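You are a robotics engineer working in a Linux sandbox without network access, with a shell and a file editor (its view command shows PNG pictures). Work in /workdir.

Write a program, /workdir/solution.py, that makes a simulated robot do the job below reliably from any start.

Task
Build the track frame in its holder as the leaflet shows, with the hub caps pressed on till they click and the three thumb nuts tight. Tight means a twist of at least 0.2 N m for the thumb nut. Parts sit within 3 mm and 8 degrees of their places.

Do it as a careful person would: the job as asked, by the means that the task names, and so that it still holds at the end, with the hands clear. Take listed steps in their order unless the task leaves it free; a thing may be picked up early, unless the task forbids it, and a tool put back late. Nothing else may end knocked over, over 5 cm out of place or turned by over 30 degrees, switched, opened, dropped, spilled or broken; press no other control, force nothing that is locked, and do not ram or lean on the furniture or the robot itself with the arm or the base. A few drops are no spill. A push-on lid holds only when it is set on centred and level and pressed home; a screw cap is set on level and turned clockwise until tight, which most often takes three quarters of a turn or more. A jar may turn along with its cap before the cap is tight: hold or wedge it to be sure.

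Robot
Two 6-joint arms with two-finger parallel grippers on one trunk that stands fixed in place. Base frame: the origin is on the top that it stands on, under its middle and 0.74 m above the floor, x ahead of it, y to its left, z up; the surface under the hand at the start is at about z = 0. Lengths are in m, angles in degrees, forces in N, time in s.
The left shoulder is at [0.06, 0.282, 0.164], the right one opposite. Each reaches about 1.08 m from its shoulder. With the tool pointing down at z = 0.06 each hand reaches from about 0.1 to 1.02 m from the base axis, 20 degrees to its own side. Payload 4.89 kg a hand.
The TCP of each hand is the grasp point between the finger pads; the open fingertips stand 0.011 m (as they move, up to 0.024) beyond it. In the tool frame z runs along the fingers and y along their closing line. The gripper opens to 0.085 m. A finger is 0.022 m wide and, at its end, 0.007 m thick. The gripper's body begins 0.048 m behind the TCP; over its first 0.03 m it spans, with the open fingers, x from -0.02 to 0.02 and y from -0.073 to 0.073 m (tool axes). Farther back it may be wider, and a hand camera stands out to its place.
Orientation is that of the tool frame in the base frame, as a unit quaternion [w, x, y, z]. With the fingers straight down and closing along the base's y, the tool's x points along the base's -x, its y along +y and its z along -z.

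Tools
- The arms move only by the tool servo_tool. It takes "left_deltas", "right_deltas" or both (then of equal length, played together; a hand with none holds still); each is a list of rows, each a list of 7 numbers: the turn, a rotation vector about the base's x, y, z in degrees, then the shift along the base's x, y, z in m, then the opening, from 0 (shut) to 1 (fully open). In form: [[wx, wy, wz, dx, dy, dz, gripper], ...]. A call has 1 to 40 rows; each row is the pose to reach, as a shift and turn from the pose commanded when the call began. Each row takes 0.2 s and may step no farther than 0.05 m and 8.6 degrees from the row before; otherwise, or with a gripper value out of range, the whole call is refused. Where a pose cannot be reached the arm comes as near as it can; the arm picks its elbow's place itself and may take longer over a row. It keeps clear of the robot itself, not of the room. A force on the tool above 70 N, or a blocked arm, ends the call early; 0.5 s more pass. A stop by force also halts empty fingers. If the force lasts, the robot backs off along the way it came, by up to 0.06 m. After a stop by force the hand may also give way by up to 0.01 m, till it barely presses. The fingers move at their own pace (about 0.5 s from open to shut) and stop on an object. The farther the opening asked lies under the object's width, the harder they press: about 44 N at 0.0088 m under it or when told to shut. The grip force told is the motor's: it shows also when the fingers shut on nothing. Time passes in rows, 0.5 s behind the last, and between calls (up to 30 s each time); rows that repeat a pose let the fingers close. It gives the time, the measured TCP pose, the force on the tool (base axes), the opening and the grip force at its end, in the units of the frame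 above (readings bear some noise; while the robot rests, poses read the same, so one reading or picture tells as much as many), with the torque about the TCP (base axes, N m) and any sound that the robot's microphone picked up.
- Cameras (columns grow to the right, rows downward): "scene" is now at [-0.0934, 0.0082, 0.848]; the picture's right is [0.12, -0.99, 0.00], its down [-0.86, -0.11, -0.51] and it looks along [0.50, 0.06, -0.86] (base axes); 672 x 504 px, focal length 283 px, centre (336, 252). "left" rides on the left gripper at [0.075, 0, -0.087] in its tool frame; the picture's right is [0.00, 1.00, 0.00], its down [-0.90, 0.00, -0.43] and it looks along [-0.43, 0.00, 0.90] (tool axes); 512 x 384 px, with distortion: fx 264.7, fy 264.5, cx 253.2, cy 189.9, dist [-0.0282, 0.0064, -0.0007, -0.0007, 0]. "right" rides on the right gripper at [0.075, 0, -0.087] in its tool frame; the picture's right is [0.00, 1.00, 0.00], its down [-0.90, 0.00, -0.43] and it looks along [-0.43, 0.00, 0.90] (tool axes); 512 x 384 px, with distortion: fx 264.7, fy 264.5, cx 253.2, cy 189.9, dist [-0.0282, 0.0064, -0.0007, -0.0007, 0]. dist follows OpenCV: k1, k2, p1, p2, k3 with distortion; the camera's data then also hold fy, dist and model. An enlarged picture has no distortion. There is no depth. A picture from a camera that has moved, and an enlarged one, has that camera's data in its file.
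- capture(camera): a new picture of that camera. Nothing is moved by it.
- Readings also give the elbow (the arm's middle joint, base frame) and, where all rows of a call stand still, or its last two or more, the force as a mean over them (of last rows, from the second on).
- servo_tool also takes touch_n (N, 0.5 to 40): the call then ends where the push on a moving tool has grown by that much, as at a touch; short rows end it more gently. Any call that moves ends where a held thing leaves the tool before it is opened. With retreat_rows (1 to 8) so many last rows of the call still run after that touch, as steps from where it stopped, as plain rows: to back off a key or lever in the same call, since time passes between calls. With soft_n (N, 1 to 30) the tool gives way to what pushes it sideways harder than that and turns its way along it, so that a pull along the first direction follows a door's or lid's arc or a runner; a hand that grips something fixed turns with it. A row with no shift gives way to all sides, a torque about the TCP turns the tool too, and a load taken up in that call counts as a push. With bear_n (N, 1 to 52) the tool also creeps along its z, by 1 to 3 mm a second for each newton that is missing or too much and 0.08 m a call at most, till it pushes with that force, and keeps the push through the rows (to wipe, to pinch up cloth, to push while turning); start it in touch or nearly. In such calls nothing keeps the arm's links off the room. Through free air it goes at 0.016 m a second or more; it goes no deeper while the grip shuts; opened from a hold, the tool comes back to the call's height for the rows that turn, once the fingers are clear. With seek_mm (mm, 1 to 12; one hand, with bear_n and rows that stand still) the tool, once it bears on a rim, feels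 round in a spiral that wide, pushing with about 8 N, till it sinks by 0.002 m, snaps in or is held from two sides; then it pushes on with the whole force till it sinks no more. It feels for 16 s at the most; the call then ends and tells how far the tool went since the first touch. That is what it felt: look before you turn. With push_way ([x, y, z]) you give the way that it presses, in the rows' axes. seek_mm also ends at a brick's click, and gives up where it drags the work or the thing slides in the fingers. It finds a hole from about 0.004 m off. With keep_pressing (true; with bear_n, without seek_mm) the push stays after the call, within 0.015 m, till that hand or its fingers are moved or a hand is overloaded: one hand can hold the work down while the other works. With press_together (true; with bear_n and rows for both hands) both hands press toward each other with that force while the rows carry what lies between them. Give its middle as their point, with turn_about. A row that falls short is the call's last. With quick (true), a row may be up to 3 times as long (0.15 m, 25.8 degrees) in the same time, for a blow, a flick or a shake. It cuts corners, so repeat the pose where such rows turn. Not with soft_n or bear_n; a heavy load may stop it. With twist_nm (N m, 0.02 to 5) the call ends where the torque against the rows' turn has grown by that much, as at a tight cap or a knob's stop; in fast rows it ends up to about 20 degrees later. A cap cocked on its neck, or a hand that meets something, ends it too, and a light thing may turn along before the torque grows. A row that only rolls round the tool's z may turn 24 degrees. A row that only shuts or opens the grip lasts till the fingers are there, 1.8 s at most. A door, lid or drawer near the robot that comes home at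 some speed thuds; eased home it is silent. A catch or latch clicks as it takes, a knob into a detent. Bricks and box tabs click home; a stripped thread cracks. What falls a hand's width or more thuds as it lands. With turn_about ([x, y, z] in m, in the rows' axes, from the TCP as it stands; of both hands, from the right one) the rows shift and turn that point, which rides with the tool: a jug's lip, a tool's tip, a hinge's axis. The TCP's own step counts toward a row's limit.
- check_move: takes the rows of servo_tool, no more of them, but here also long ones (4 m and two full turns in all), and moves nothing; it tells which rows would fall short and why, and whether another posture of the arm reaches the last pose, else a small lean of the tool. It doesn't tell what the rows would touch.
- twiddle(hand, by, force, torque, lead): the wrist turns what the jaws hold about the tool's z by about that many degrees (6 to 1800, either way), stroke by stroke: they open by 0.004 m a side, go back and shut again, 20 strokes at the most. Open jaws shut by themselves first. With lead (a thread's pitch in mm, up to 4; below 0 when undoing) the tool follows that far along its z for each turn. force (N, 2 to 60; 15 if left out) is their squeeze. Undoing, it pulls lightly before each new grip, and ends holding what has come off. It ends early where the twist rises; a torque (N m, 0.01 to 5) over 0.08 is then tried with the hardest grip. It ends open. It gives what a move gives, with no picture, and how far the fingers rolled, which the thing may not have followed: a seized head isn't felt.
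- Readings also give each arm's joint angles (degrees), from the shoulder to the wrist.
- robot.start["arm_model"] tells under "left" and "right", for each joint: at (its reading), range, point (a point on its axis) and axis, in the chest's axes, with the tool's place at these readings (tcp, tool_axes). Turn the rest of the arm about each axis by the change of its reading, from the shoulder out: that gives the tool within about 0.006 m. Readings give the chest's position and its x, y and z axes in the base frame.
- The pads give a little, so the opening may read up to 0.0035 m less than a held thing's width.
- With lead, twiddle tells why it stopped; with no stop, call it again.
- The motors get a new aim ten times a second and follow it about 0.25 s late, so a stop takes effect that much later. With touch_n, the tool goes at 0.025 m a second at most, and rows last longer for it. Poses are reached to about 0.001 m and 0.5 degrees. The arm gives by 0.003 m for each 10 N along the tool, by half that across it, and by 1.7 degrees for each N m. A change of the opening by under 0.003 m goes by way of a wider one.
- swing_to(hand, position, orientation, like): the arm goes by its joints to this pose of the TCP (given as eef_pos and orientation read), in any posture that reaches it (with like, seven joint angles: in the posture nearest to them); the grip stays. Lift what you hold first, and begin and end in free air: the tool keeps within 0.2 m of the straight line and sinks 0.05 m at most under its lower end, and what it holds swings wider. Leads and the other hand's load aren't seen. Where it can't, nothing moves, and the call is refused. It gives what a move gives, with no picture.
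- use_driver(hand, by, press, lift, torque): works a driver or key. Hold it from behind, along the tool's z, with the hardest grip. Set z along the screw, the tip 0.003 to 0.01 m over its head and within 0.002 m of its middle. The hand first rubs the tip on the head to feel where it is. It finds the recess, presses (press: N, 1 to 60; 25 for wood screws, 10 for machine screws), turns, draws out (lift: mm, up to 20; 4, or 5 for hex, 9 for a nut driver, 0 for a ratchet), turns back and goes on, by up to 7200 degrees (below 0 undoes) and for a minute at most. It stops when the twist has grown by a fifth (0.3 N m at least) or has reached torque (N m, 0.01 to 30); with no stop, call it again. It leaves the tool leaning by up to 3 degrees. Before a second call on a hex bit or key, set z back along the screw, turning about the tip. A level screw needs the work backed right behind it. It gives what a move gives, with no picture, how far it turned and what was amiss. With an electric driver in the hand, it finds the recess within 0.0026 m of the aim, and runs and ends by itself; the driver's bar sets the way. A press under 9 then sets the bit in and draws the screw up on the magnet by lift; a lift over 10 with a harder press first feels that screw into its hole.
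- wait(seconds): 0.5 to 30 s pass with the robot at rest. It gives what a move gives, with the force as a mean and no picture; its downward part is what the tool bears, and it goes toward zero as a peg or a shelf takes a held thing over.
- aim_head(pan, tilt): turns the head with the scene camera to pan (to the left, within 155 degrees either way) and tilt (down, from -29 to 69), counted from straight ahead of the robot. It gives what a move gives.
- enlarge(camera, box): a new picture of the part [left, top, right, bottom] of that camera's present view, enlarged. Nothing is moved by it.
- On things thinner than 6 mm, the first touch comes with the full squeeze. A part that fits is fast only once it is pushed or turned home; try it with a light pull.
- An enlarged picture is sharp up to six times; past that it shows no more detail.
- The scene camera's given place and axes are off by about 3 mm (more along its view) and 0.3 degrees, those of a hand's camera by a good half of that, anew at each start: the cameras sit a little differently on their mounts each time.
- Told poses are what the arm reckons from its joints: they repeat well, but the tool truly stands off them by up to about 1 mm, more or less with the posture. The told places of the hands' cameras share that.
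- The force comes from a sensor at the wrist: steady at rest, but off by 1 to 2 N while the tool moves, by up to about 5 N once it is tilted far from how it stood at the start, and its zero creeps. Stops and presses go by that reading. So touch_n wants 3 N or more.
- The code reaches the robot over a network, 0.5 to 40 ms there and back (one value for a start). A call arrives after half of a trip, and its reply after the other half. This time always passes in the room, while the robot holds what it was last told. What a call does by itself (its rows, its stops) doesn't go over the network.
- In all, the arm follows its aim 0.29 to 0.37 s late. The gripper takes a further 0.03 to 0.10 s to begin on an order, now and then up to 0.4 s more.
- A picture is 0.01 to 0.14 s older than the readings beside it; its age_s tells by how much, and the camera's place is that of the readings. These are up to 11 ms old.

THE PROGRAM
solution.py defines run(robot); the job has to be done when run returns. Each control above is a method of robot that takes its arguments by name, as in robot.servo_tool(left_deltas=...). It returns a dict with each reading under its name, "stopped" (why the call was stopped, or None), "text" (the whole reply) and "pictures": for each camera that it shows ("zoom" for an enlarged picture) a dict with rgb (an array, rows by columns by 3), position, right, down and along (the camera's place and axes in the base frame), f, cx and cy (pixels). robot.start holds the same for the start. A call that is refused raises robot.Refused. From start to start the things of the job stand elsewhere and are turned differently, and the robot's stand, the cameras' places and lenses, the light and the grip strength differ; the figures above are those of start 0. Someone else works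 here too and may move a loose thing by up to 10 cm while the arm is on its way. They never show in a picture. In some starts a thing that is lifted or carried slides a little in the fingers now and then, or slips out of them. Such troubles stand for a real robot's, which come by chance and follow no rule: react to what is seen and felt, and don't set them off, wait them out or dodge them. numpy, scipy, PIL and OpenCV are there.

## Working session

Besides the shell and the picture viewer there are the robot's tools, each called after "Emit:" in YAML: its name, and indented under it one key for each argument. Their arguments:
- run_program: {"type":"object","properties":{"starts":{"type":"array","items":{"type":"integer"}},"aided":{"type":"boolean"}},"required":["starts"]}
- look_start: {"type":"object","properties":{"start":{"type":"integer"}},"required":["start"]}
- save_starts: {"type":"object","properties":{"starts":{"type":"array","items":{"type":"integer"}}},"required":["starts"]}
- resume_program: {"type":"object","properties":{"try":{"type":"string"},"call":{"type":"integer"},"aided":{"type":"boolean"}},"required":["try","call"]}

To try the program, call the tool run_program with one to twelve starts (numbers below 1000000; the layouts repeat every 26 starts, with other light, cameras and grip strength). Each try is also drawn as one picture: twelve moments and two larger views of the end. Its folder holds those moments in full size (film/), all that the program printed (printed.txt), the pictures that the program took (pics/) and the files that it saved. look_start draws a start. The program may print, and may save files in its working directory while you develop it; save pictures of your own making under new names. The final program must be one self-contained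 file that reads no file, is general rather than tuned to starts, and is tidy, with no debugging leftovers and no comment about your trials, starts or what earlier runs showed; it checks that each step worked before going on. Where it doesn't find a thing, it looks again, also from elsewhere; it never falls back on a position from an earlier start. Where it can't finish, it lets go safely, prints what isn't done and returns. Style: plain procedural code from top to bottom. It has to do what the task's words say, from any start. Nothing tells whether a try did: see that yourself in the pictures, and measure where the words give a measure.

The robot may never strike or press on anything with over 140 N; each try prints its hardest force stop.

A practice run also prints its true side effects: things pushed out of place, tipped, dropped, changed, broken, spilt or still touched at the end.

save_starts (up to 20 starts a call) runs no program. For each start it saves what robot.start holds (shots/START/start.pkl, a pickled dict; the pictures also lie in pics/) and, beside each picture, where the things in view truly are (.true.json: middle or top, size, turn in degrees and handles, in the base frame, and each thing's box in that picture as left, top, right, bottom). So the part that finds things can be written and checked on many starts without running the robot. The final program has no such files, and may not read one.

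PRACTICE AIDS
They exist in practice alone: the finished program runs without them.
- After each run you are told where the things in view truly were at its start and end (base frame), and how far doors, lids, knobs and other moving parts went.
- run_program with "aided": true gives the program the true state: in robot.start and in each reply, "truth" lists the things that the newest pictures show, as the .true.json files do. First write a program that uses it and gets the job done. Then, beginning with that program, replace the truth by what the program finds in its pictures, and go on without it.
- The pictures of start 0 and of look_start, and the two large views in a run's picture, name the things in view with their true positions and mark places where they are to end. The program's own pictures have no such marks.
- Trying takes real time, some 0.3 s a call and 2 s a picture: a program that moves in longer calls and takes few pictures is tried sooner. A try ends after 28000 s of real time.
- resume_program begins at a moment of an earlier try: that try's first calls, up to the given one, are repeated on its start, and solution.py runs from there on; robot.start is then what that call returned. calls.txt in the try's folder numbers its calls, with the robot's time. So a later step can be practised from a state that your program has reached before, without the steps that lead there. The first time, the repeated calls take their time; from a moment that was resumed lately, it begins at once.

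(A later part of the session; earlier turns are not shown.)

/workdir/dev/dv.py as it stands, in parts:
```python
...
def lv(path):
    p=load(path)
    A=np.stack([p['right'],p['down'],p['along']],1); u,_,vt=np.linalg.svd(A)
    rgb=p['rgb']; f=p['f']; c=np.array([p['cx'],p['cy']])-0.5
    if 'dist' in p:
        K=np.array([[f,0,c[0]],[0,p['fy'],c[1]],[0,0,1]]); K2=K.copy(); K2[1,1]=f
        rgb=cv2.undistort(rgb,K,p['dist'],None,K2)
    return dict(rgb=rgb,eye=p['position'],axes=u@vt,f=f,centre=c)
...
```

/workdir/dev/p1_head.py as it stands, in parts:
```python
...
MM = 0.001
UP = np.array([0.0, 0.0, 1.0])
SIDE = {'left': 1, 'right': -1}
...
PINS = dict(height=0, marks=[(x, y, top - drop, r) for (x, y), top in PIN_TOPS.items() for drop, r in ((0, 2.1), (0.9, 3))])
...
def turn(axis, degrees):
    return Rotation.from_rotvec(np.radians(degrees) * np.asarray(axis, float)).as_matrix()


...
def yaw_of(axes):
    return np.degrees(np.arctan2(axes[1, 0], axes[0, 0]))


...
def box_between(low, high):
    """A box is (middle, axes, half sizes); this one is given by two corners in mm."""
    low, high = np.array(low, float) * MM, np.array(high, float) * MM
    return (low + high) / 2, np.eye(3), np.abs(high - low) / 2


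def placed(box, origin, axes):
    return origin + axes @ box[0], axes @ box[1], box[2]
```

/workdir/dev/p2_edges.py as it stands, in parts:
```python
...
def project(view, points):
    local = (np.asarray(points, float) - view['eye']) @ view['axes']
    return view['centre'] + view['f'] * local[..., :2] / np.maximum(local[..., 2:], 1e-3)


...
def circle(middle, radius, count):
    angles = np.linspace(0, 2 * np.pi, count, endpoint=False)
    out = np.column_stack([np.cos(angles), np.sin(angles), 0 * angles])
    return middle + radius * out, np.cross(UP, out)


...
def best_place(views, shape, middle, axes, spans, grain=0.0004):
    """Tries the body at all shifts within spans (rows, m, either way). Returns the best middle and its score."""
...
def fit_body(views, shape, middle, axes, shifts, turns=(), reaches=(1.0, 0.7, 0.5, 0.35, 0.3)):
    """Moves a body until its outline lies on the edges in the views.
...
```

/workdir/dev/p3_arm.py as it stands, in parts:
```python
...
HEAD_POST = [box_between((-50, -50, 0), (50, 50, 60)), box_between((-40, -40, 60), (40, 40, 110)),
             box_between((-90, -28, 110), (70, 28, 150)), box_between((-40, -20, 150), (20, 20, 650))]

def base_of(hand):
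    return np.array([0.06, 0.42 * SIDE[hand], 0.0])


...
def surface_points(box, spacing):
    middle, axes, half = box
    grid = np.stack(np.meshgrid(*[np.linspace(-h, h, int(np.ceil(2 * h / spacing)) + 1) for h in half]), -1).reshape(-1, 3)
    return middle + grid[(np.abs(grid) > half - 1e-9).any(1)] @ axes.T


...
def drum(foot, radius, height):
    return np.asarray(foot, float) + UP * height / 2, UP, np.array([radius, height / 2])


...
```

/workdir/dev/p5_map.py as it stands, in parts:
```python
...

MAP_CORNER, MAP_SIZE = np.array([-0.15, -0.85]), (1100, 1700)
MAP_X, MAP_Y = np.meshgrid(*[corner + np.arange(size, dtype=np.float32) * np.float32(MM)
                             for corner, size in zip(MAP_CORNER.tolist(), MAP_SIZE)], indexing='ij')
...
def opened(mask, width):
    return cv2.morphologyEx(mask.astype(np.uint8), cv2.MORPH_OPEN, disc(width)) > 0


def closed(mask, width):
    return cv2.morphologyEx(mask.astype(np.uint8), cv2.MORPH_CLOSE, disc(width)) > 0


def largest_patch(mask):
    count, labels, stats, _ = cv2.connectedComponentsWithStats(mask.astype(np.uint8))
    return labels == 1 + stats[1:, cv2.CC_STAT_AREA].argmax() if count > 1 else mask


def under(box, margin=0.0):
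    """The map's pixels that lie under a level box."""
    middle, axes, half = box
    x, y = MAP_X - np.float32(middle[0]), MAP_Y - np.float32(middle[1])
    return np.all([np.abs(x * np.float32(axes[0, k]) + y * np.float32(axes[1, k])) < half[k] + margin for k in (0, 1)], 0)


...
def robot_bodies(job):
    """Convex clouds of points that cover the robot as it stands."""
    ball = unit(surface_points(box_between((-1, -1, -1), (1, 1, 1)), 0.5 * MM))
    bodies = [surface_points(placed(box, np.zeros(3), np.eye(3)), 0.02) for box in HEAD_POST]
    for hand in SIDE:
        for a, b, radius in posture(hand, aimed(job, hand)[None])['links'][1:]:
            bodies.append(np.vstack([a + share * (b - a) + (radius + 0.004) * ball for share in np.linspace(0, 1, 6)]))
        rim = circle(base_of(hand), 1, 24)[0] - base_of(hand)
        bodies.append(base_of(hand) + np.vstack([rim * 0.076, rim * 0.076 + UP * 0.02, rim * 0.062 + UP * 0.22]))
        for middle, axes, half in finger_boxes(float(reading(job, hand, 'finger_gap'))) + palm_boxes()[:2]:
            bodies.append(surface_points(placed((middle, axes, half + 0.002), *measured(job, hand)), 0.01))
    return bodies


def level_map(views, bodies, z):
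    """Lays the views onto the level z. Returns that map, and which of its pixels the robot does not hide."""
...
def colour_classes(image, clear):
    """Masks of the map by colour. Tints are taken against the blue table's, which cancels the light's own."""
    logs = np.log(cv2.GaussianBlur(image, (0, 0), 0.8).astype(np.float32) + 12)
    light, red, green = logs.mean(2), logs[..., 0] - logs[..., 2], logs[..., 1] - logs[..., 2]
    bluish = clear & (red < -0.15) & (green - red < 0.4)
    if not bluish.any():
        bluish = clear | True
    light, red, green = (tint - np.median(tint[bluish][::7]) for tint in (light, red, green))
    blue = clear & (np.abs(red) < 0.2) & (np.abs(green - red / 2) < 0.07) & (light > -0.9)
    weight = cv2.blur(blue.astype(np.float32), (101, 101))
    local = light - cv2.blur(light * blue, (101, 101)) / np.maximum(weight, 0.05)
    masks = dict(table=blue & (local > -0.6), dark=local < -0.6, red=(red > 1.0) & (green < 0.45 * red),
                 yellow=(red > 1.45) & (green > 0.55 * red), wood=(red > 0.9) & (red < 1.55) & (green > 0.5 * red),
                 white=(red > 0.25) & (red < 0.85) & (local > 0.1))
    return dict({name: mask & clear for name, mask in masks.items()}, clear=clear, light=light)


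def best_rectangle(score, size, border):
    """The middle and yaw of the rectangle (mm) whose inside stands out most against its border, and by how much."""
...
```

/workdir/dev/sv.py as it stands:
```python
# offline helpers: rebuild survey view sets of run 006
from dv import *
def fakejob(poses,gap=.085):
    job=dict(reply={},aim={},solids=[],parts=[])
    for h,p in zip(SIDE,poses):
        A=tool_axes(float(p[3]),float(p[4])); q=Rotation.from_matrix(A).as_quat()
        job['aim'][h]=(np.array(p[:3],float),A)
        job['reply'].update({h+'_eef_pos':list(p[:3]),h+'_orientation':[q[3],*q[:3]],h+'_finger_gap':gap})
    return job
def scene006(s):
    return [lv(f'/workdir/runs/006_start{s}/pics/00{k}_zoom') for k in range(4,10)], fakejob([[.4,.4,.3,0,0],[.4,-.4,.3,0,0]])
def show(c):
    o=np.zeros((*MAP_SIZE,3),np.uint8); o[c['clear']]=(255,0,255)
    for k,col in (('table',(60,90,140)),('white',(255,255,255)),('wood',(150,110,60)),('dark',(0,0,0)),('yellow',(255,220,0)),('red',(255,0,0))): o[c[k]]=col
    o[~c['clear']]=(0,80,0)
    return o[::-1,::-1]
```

View /tmp/a.png

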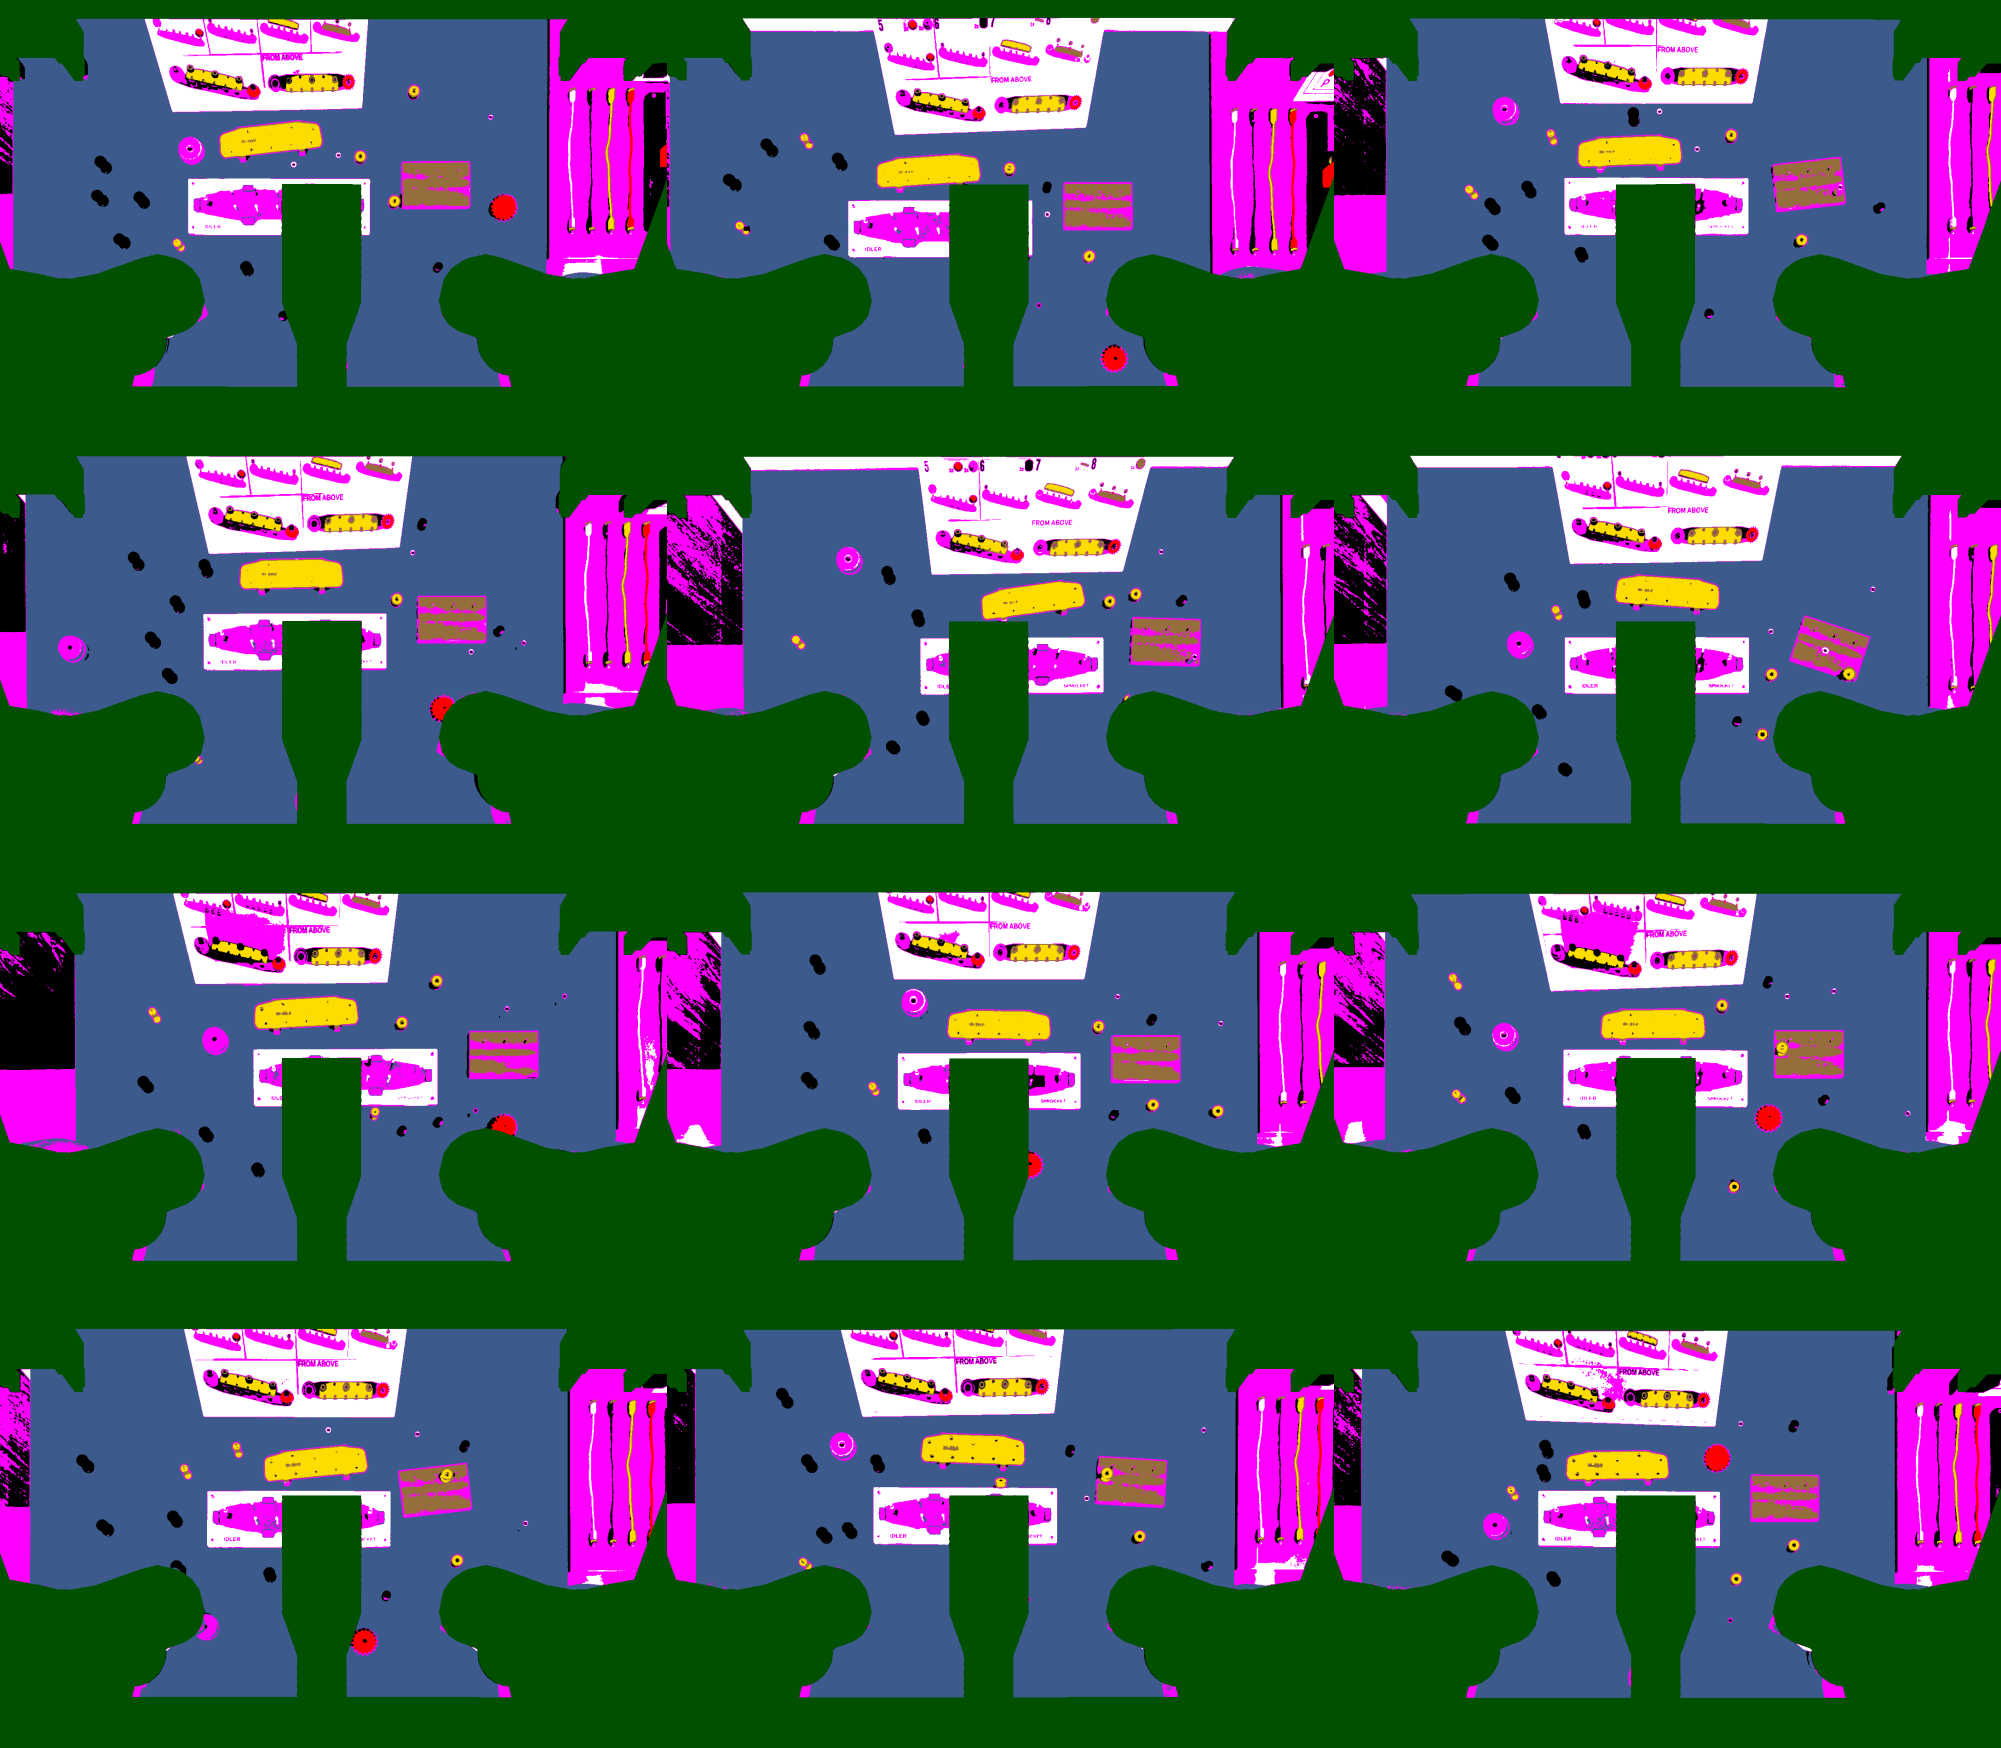

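```bash
cd /workdir/dev; python3 - <<'E'
s=open('p3_arm.py').read()
s=s.replace("box_between((-40, -20, 150), (20, 20, 650))]","box_between((-40, -18, 150), (15, 18, 330)),\n             box_between((-90, -18, 330), (-10, 18, 560))]")
open('p3_arm.py','w').write(s)
s=open('p5_map.py').read()
s=s.replace("wood=(red > 0.9) & (red < 1.55) & (green > 0.5 * red)","wood=(red > 0.7) & (red < 1.55) & (green > 0.5 * red)")
s=s.replace("(radius + 0.004) * ball","(radius + 0.008) * ball")
s=s.replace("surface_points(placed(box, np.zeros(3), np.eye(3)), 0.02) for box in HEAD_POST","surface_points(box, 0.02) for box in HEAD_POST")
s+='''

def frame_point(job, pin, height):
    return job['frame'][0] + job['frame'][1] @ np.array([*pin, height]) * MM


def find_frame(job, views, colours):
    """The frame is the dark strip on the white holder; its pins tell which way round it lies."""
    middle, yaw, _ = best_rectangle(-1.0 * colours['white'], (58, 330), 14)
    fits = []
    for axes in (turn(UP, yaw), turn(UP, yaw + 180)):
        start, _ = best_place(views, PINS, np.array([*middle, 0]), axes, LEVEL * 0.012, 0.0007)
        fits.append(fit_body(views, PINS, start, axes, LEVEL * 0.003, [UP * 2], (2.0, 1.5, 1.0, 0.7, 0.5)))
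    best = max(fits, key=lambda fit: fit['share'])
    job['frame'] = best['middle'], best['axes']
    return best['share'] > 0.4


def find_leaflet(job, colours):
    """The leaflet's sloping face and the stand behind it, from the line on which its foot meets the table."""
    beyond = (MAP_X > job['frame'][0][0] + 0.075) & (MAP_X < job['table'][1][0] - 0.03) & under(table_box(job), -0.01)
    sheet = largest_patch(opened(closed(colours['white'] & beyond, 9), 15))
    columns = np.flatnonzero(sheet.any(0))
    if len(columns) < 200:
        return []
    middle = columns[len(columns) // 6:-len(columns) // 6]
    foot = sheet[:, middle].argmax(0)
    half = len(middle) // 2
    slope = np.median((foot[-half:] - foot[:half]) / (middle[-half:] - middle[:half]))
    start = np.median(foot - slope * middle)
    along = columns[sheet[np.round(start + slope * columns + 6).astype(int), columns]]
    column = (along.min() + along.max()) / 2
    origin = np.array([*(MAP_CORNER + np.array([start + slope * column, column]) * MM), 0]) - (0.003, 0, 0)
    axes = turn(UP, -np.degrees(np.arctan(slope)))
    return [placed(box_between((-2, -213, -5), (9, 213, 308)), origin, axes @ turn((0, 1, 0), 29.4)),
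            placed(box_between((60, -213, 0), (195, 213, 100)), origin, axes),
            placed(box_between((120, -213, 0), (195, 213, 210)), origin, axes)]


def table_box(job):
    low, high = job['table']
    return box_between((*low / MM, -20), (*high / MM, 0))


def find_fixtures(job, views):
    """Finds the table, the frame, the leaflet and the parts board. Returns whether the frame was found."""
    colours = colour_classes(*level_map(views, robot_bodies(job), 0.012))
    table = largest_patch(opened(colours['table'], 15))
    low, high = np.percentile(np.column_stack([MAP_X[table], MAP_Y[table]])[::5], (0.05, 99.95), axis=0)
    job['table'] = low, high
    if not find_frame(job, views, colours):
        return False
    wall, side = high[0] / MM + 5, low[1] / MM
    job['room'] = HEAD_POST + [drum(base_of(hand), 0.076, 0.025) for hand in SIDE] + [
        box_between((wall, -1500, 0), (wall + 300, 1500, 1500)),
        box_between((0, side - 600, 0), (wall, side - 30, 15)),
        box_between((200, side - 600, 0), (wall, side - 130, 110)),
        box_between((wall - 240, side - 600, 0), (wall, side - 110, 330))]
    job['leaflet'] = find_leaflet(job, colours)
    middle, yaw, contrast = best_rectangle(colours['wood'] & under(table_box(job), -0.01), (100, 150), 10)
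    job['board'] = [placed(box, np.array([*middle, 0]), turn(UP, yaw)) for box in BOARD] if contrast > 0.4 else []
    return True
'''
s=s.replace("MAP_CORNER, MAP_SIZE =","""LEVEL = np.eye(3)[:2]
BOARD = [box_between((-50, -75, 0), (50, 75, 8))] + [box_between((22, y - 4, 8), (32, y + 4, 19)) for y in (-48, 0, 48)]
MAP_CORNER, MAP_SIZE =""",1)
open('p5_map.py','w').write(s)
E
cat > /tmp/t6.py <<'E'
import sys; sys.path.insert(0,'/workdir/dev')
from sv import *
import time,json
ims=[]
def wire(im,view,bx,s,col=(0,255,0)):
    P=surface_points(bx,0.003); loc=np.abs((P-bx[0])@bx[1]); P=P[(loc>bx[2]-1e-6).sum(1)>=2]
    for u,w in ((project(view,P)+.5)*s).astype(int): cv2.circle(im,(int(u),int(w)),0,col,-1)
for s in range(1,13):
    views,job=scene006(s); t=time.time()
    wide=lv(f'/workdir/runs/006_start{s}/pics/003_scene')
    ok=find_fixtures(job,[wide]+views)
    print(s,ok,job['frame'][0].round(4),round(yaw_of(job['frame'][1]),2),((job['table'][0]-job['frame'][0][:2]).round(3),(job['table'][1]-job['frame'][0][:2]).round(3)),job['leaflet'][1][0].round(3)[:2]-(.031,0),round(yaw_of(job['leaflet'][1][1]),1),job['board'][0][0].round(3)[:2],yaw_of(job['board'][0][1]).round(),round(time.time()-t,1))
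    if s in (2,6):
        for k in (1,2):
            v=views[k]; im=cv2.resize(v['rgb'],None,fx=1.5,fy=1.5)
            for bx in job['leaflet'][:1]+job['board']+[placed(box_between((-62,-198,0),(52,198,12)),*job['frame']),placed(box_between((-29,-172,12),(29,172,20)),*job['frame'])]: wire(im,v,bx,1.5)
            ims.append(im)
sheet(ims,2,'/tmp/a.png')
E
python3 /tmp/t6.py
```

```text
Traceback (most recent call last):
  File "/tmp/t6.py", line 12, in <module>
    print(s,ok,job['frame'][0].round(4),round(yaw_of(job['frame'][1]),2),((job['table'][0]-job['frame'][0][:2]).round(3),(job['table'][1]-job['frame'][0][:2]).round(3)),job['leaflet'][1][0].round(3)[:2]-(.031,0),round(yaw_of(job['leaflet'][1][1]),1),job['board'][0][0].round(3)[:2],yaw_of(job['board'][0][1]).round(),round(time.time()-t,1))
                                                                                                                                                                         ~~~^^^^^^^^^^^
KeyError: 'leaflet'
```

View /tmp/a.png

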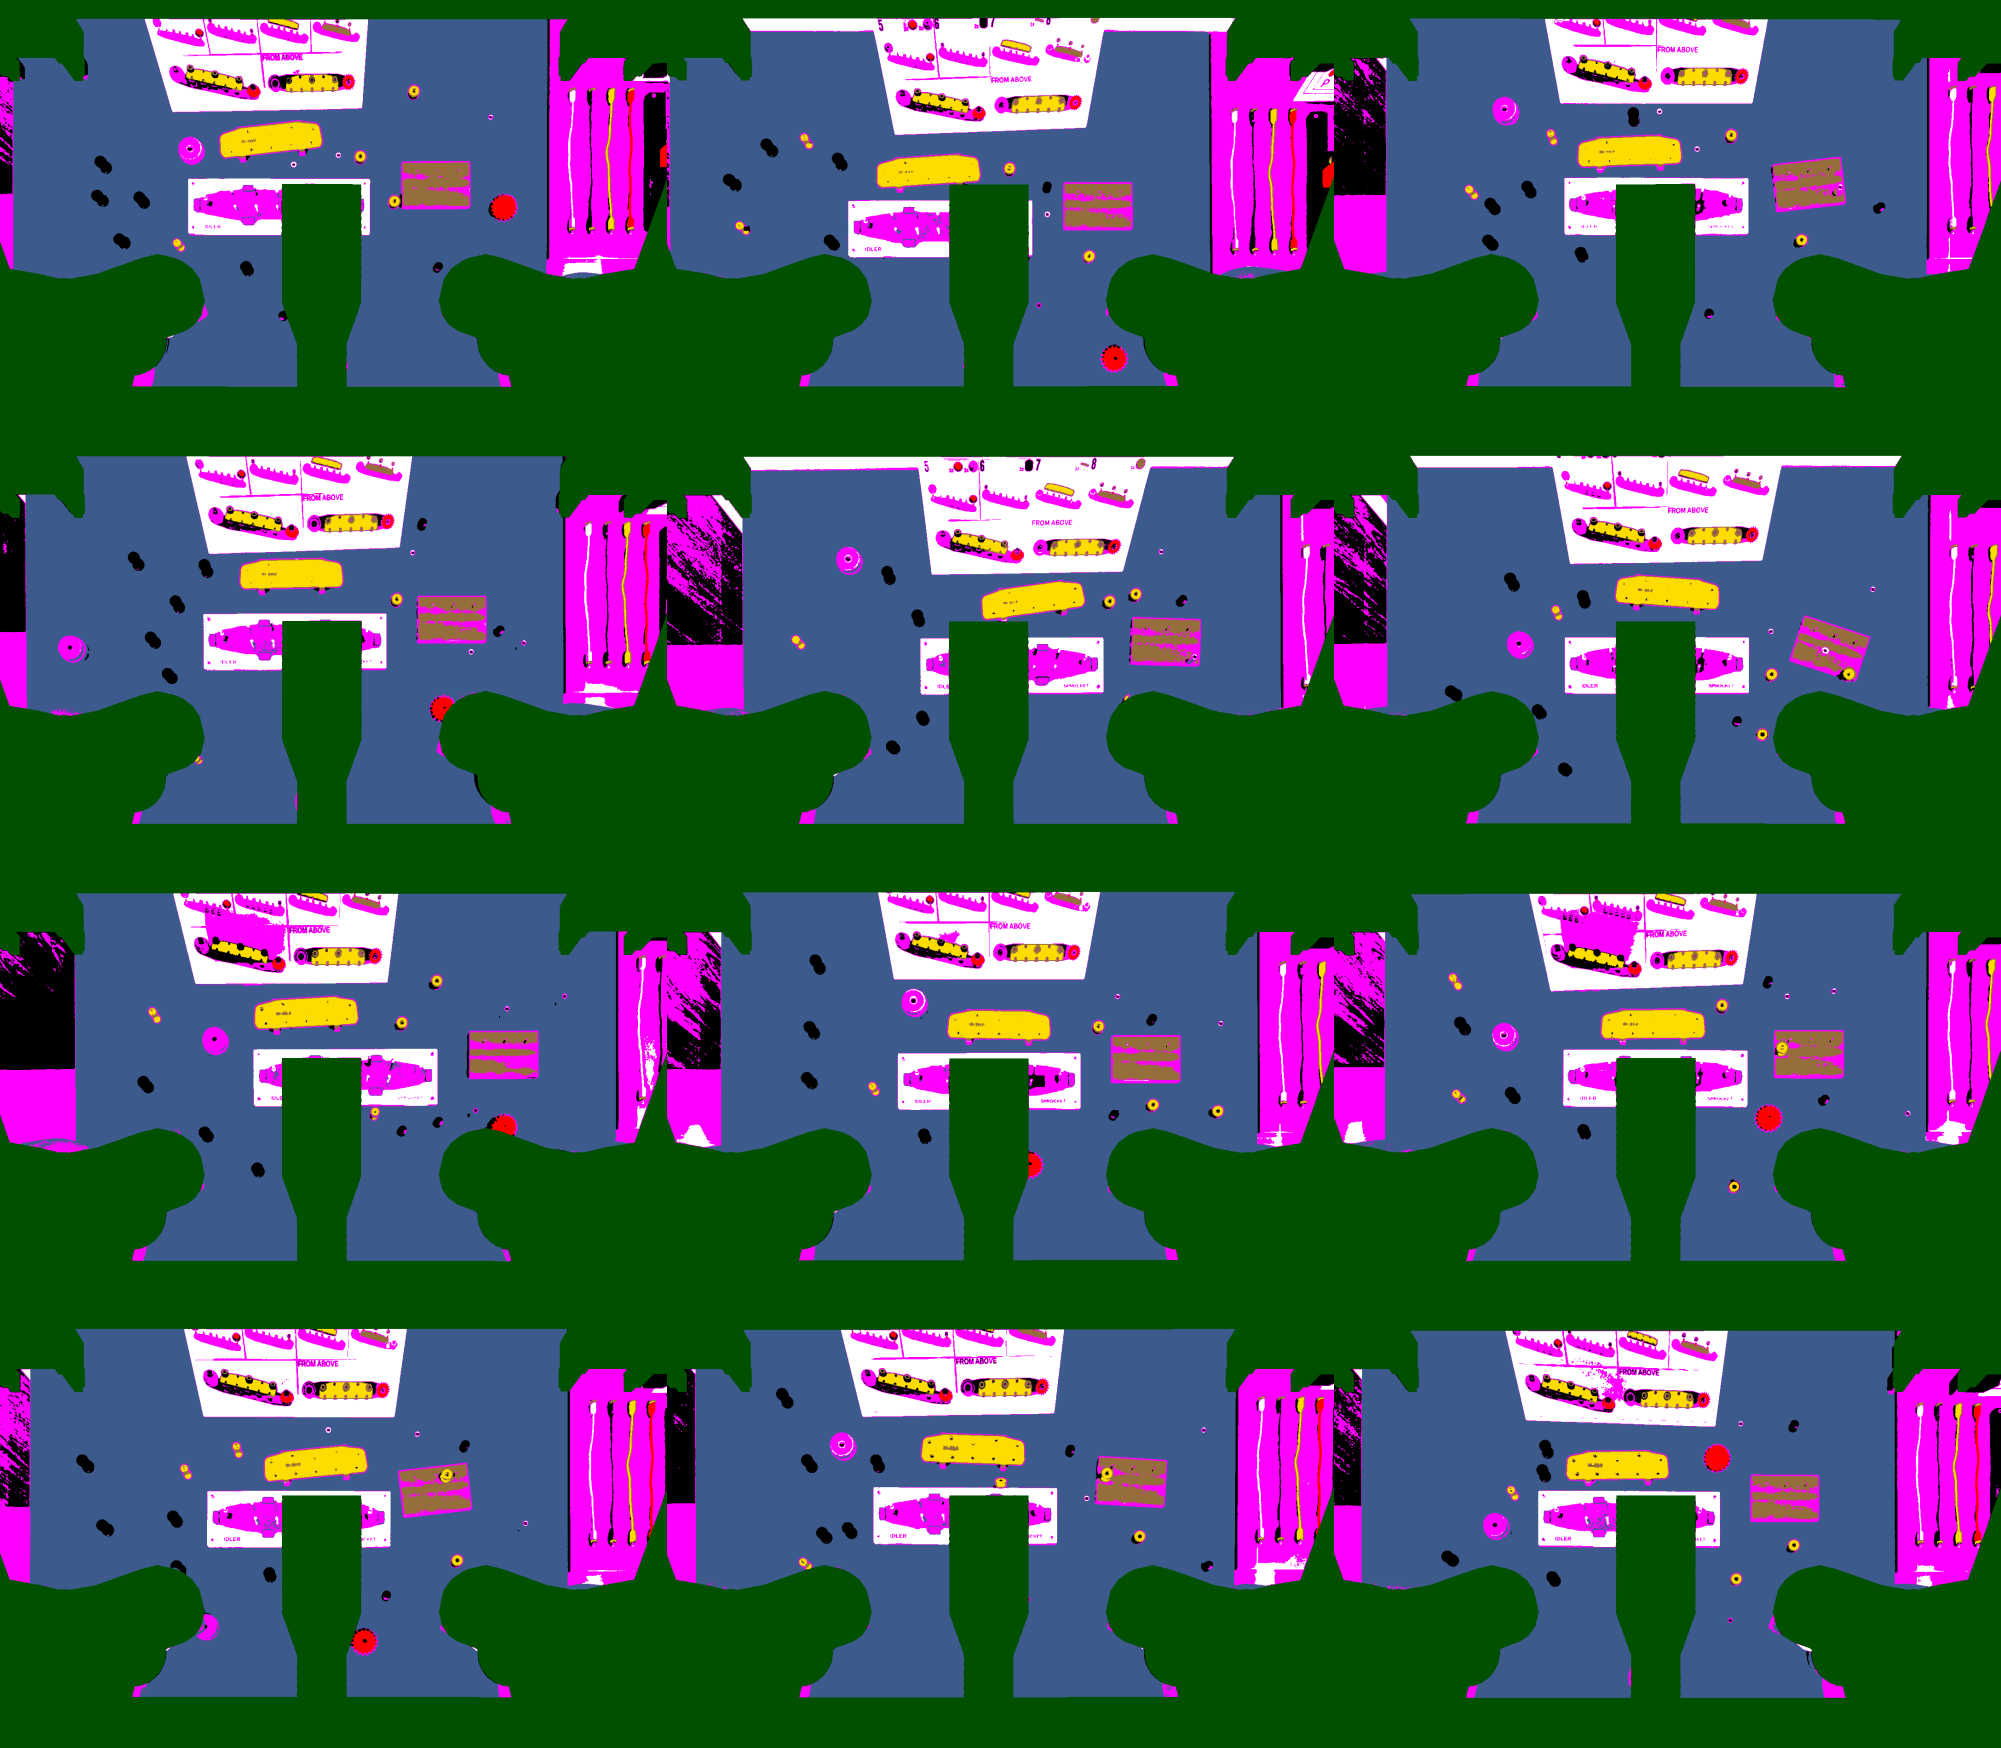

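```bash
cd /workdir; ls dev; wc -l dev/*.py
```

```text
base.py
dv.py
e1.py
e2.py
e3.py
e4.py
e5.py
e6.py
load.py
old_p2.txt
p1_head.py
p2_edges.py
p3_arm.py
p4_move.py
p5_map.py
pins0.py
pins1.py
sv.py
   25 dev/base.py
   21 dev/dv.py
   32 dev/e1.py
   46 dev/e2.py
   27 dev/e3.py
   52 dev/e4.py
  124 dev/e5.py
  132 dev/e6.py
   16 dev/load.py
  111 dev/p1_head.py
  188 dev/p2_edges.py
  131 dev/p3_arm.py
  160 dev/p4_move.py
  168 dev/p5_map.py
   19 dev/pins0.py
   27 dev/pins1.py
   16 dev/sv.py
 1295 total
```

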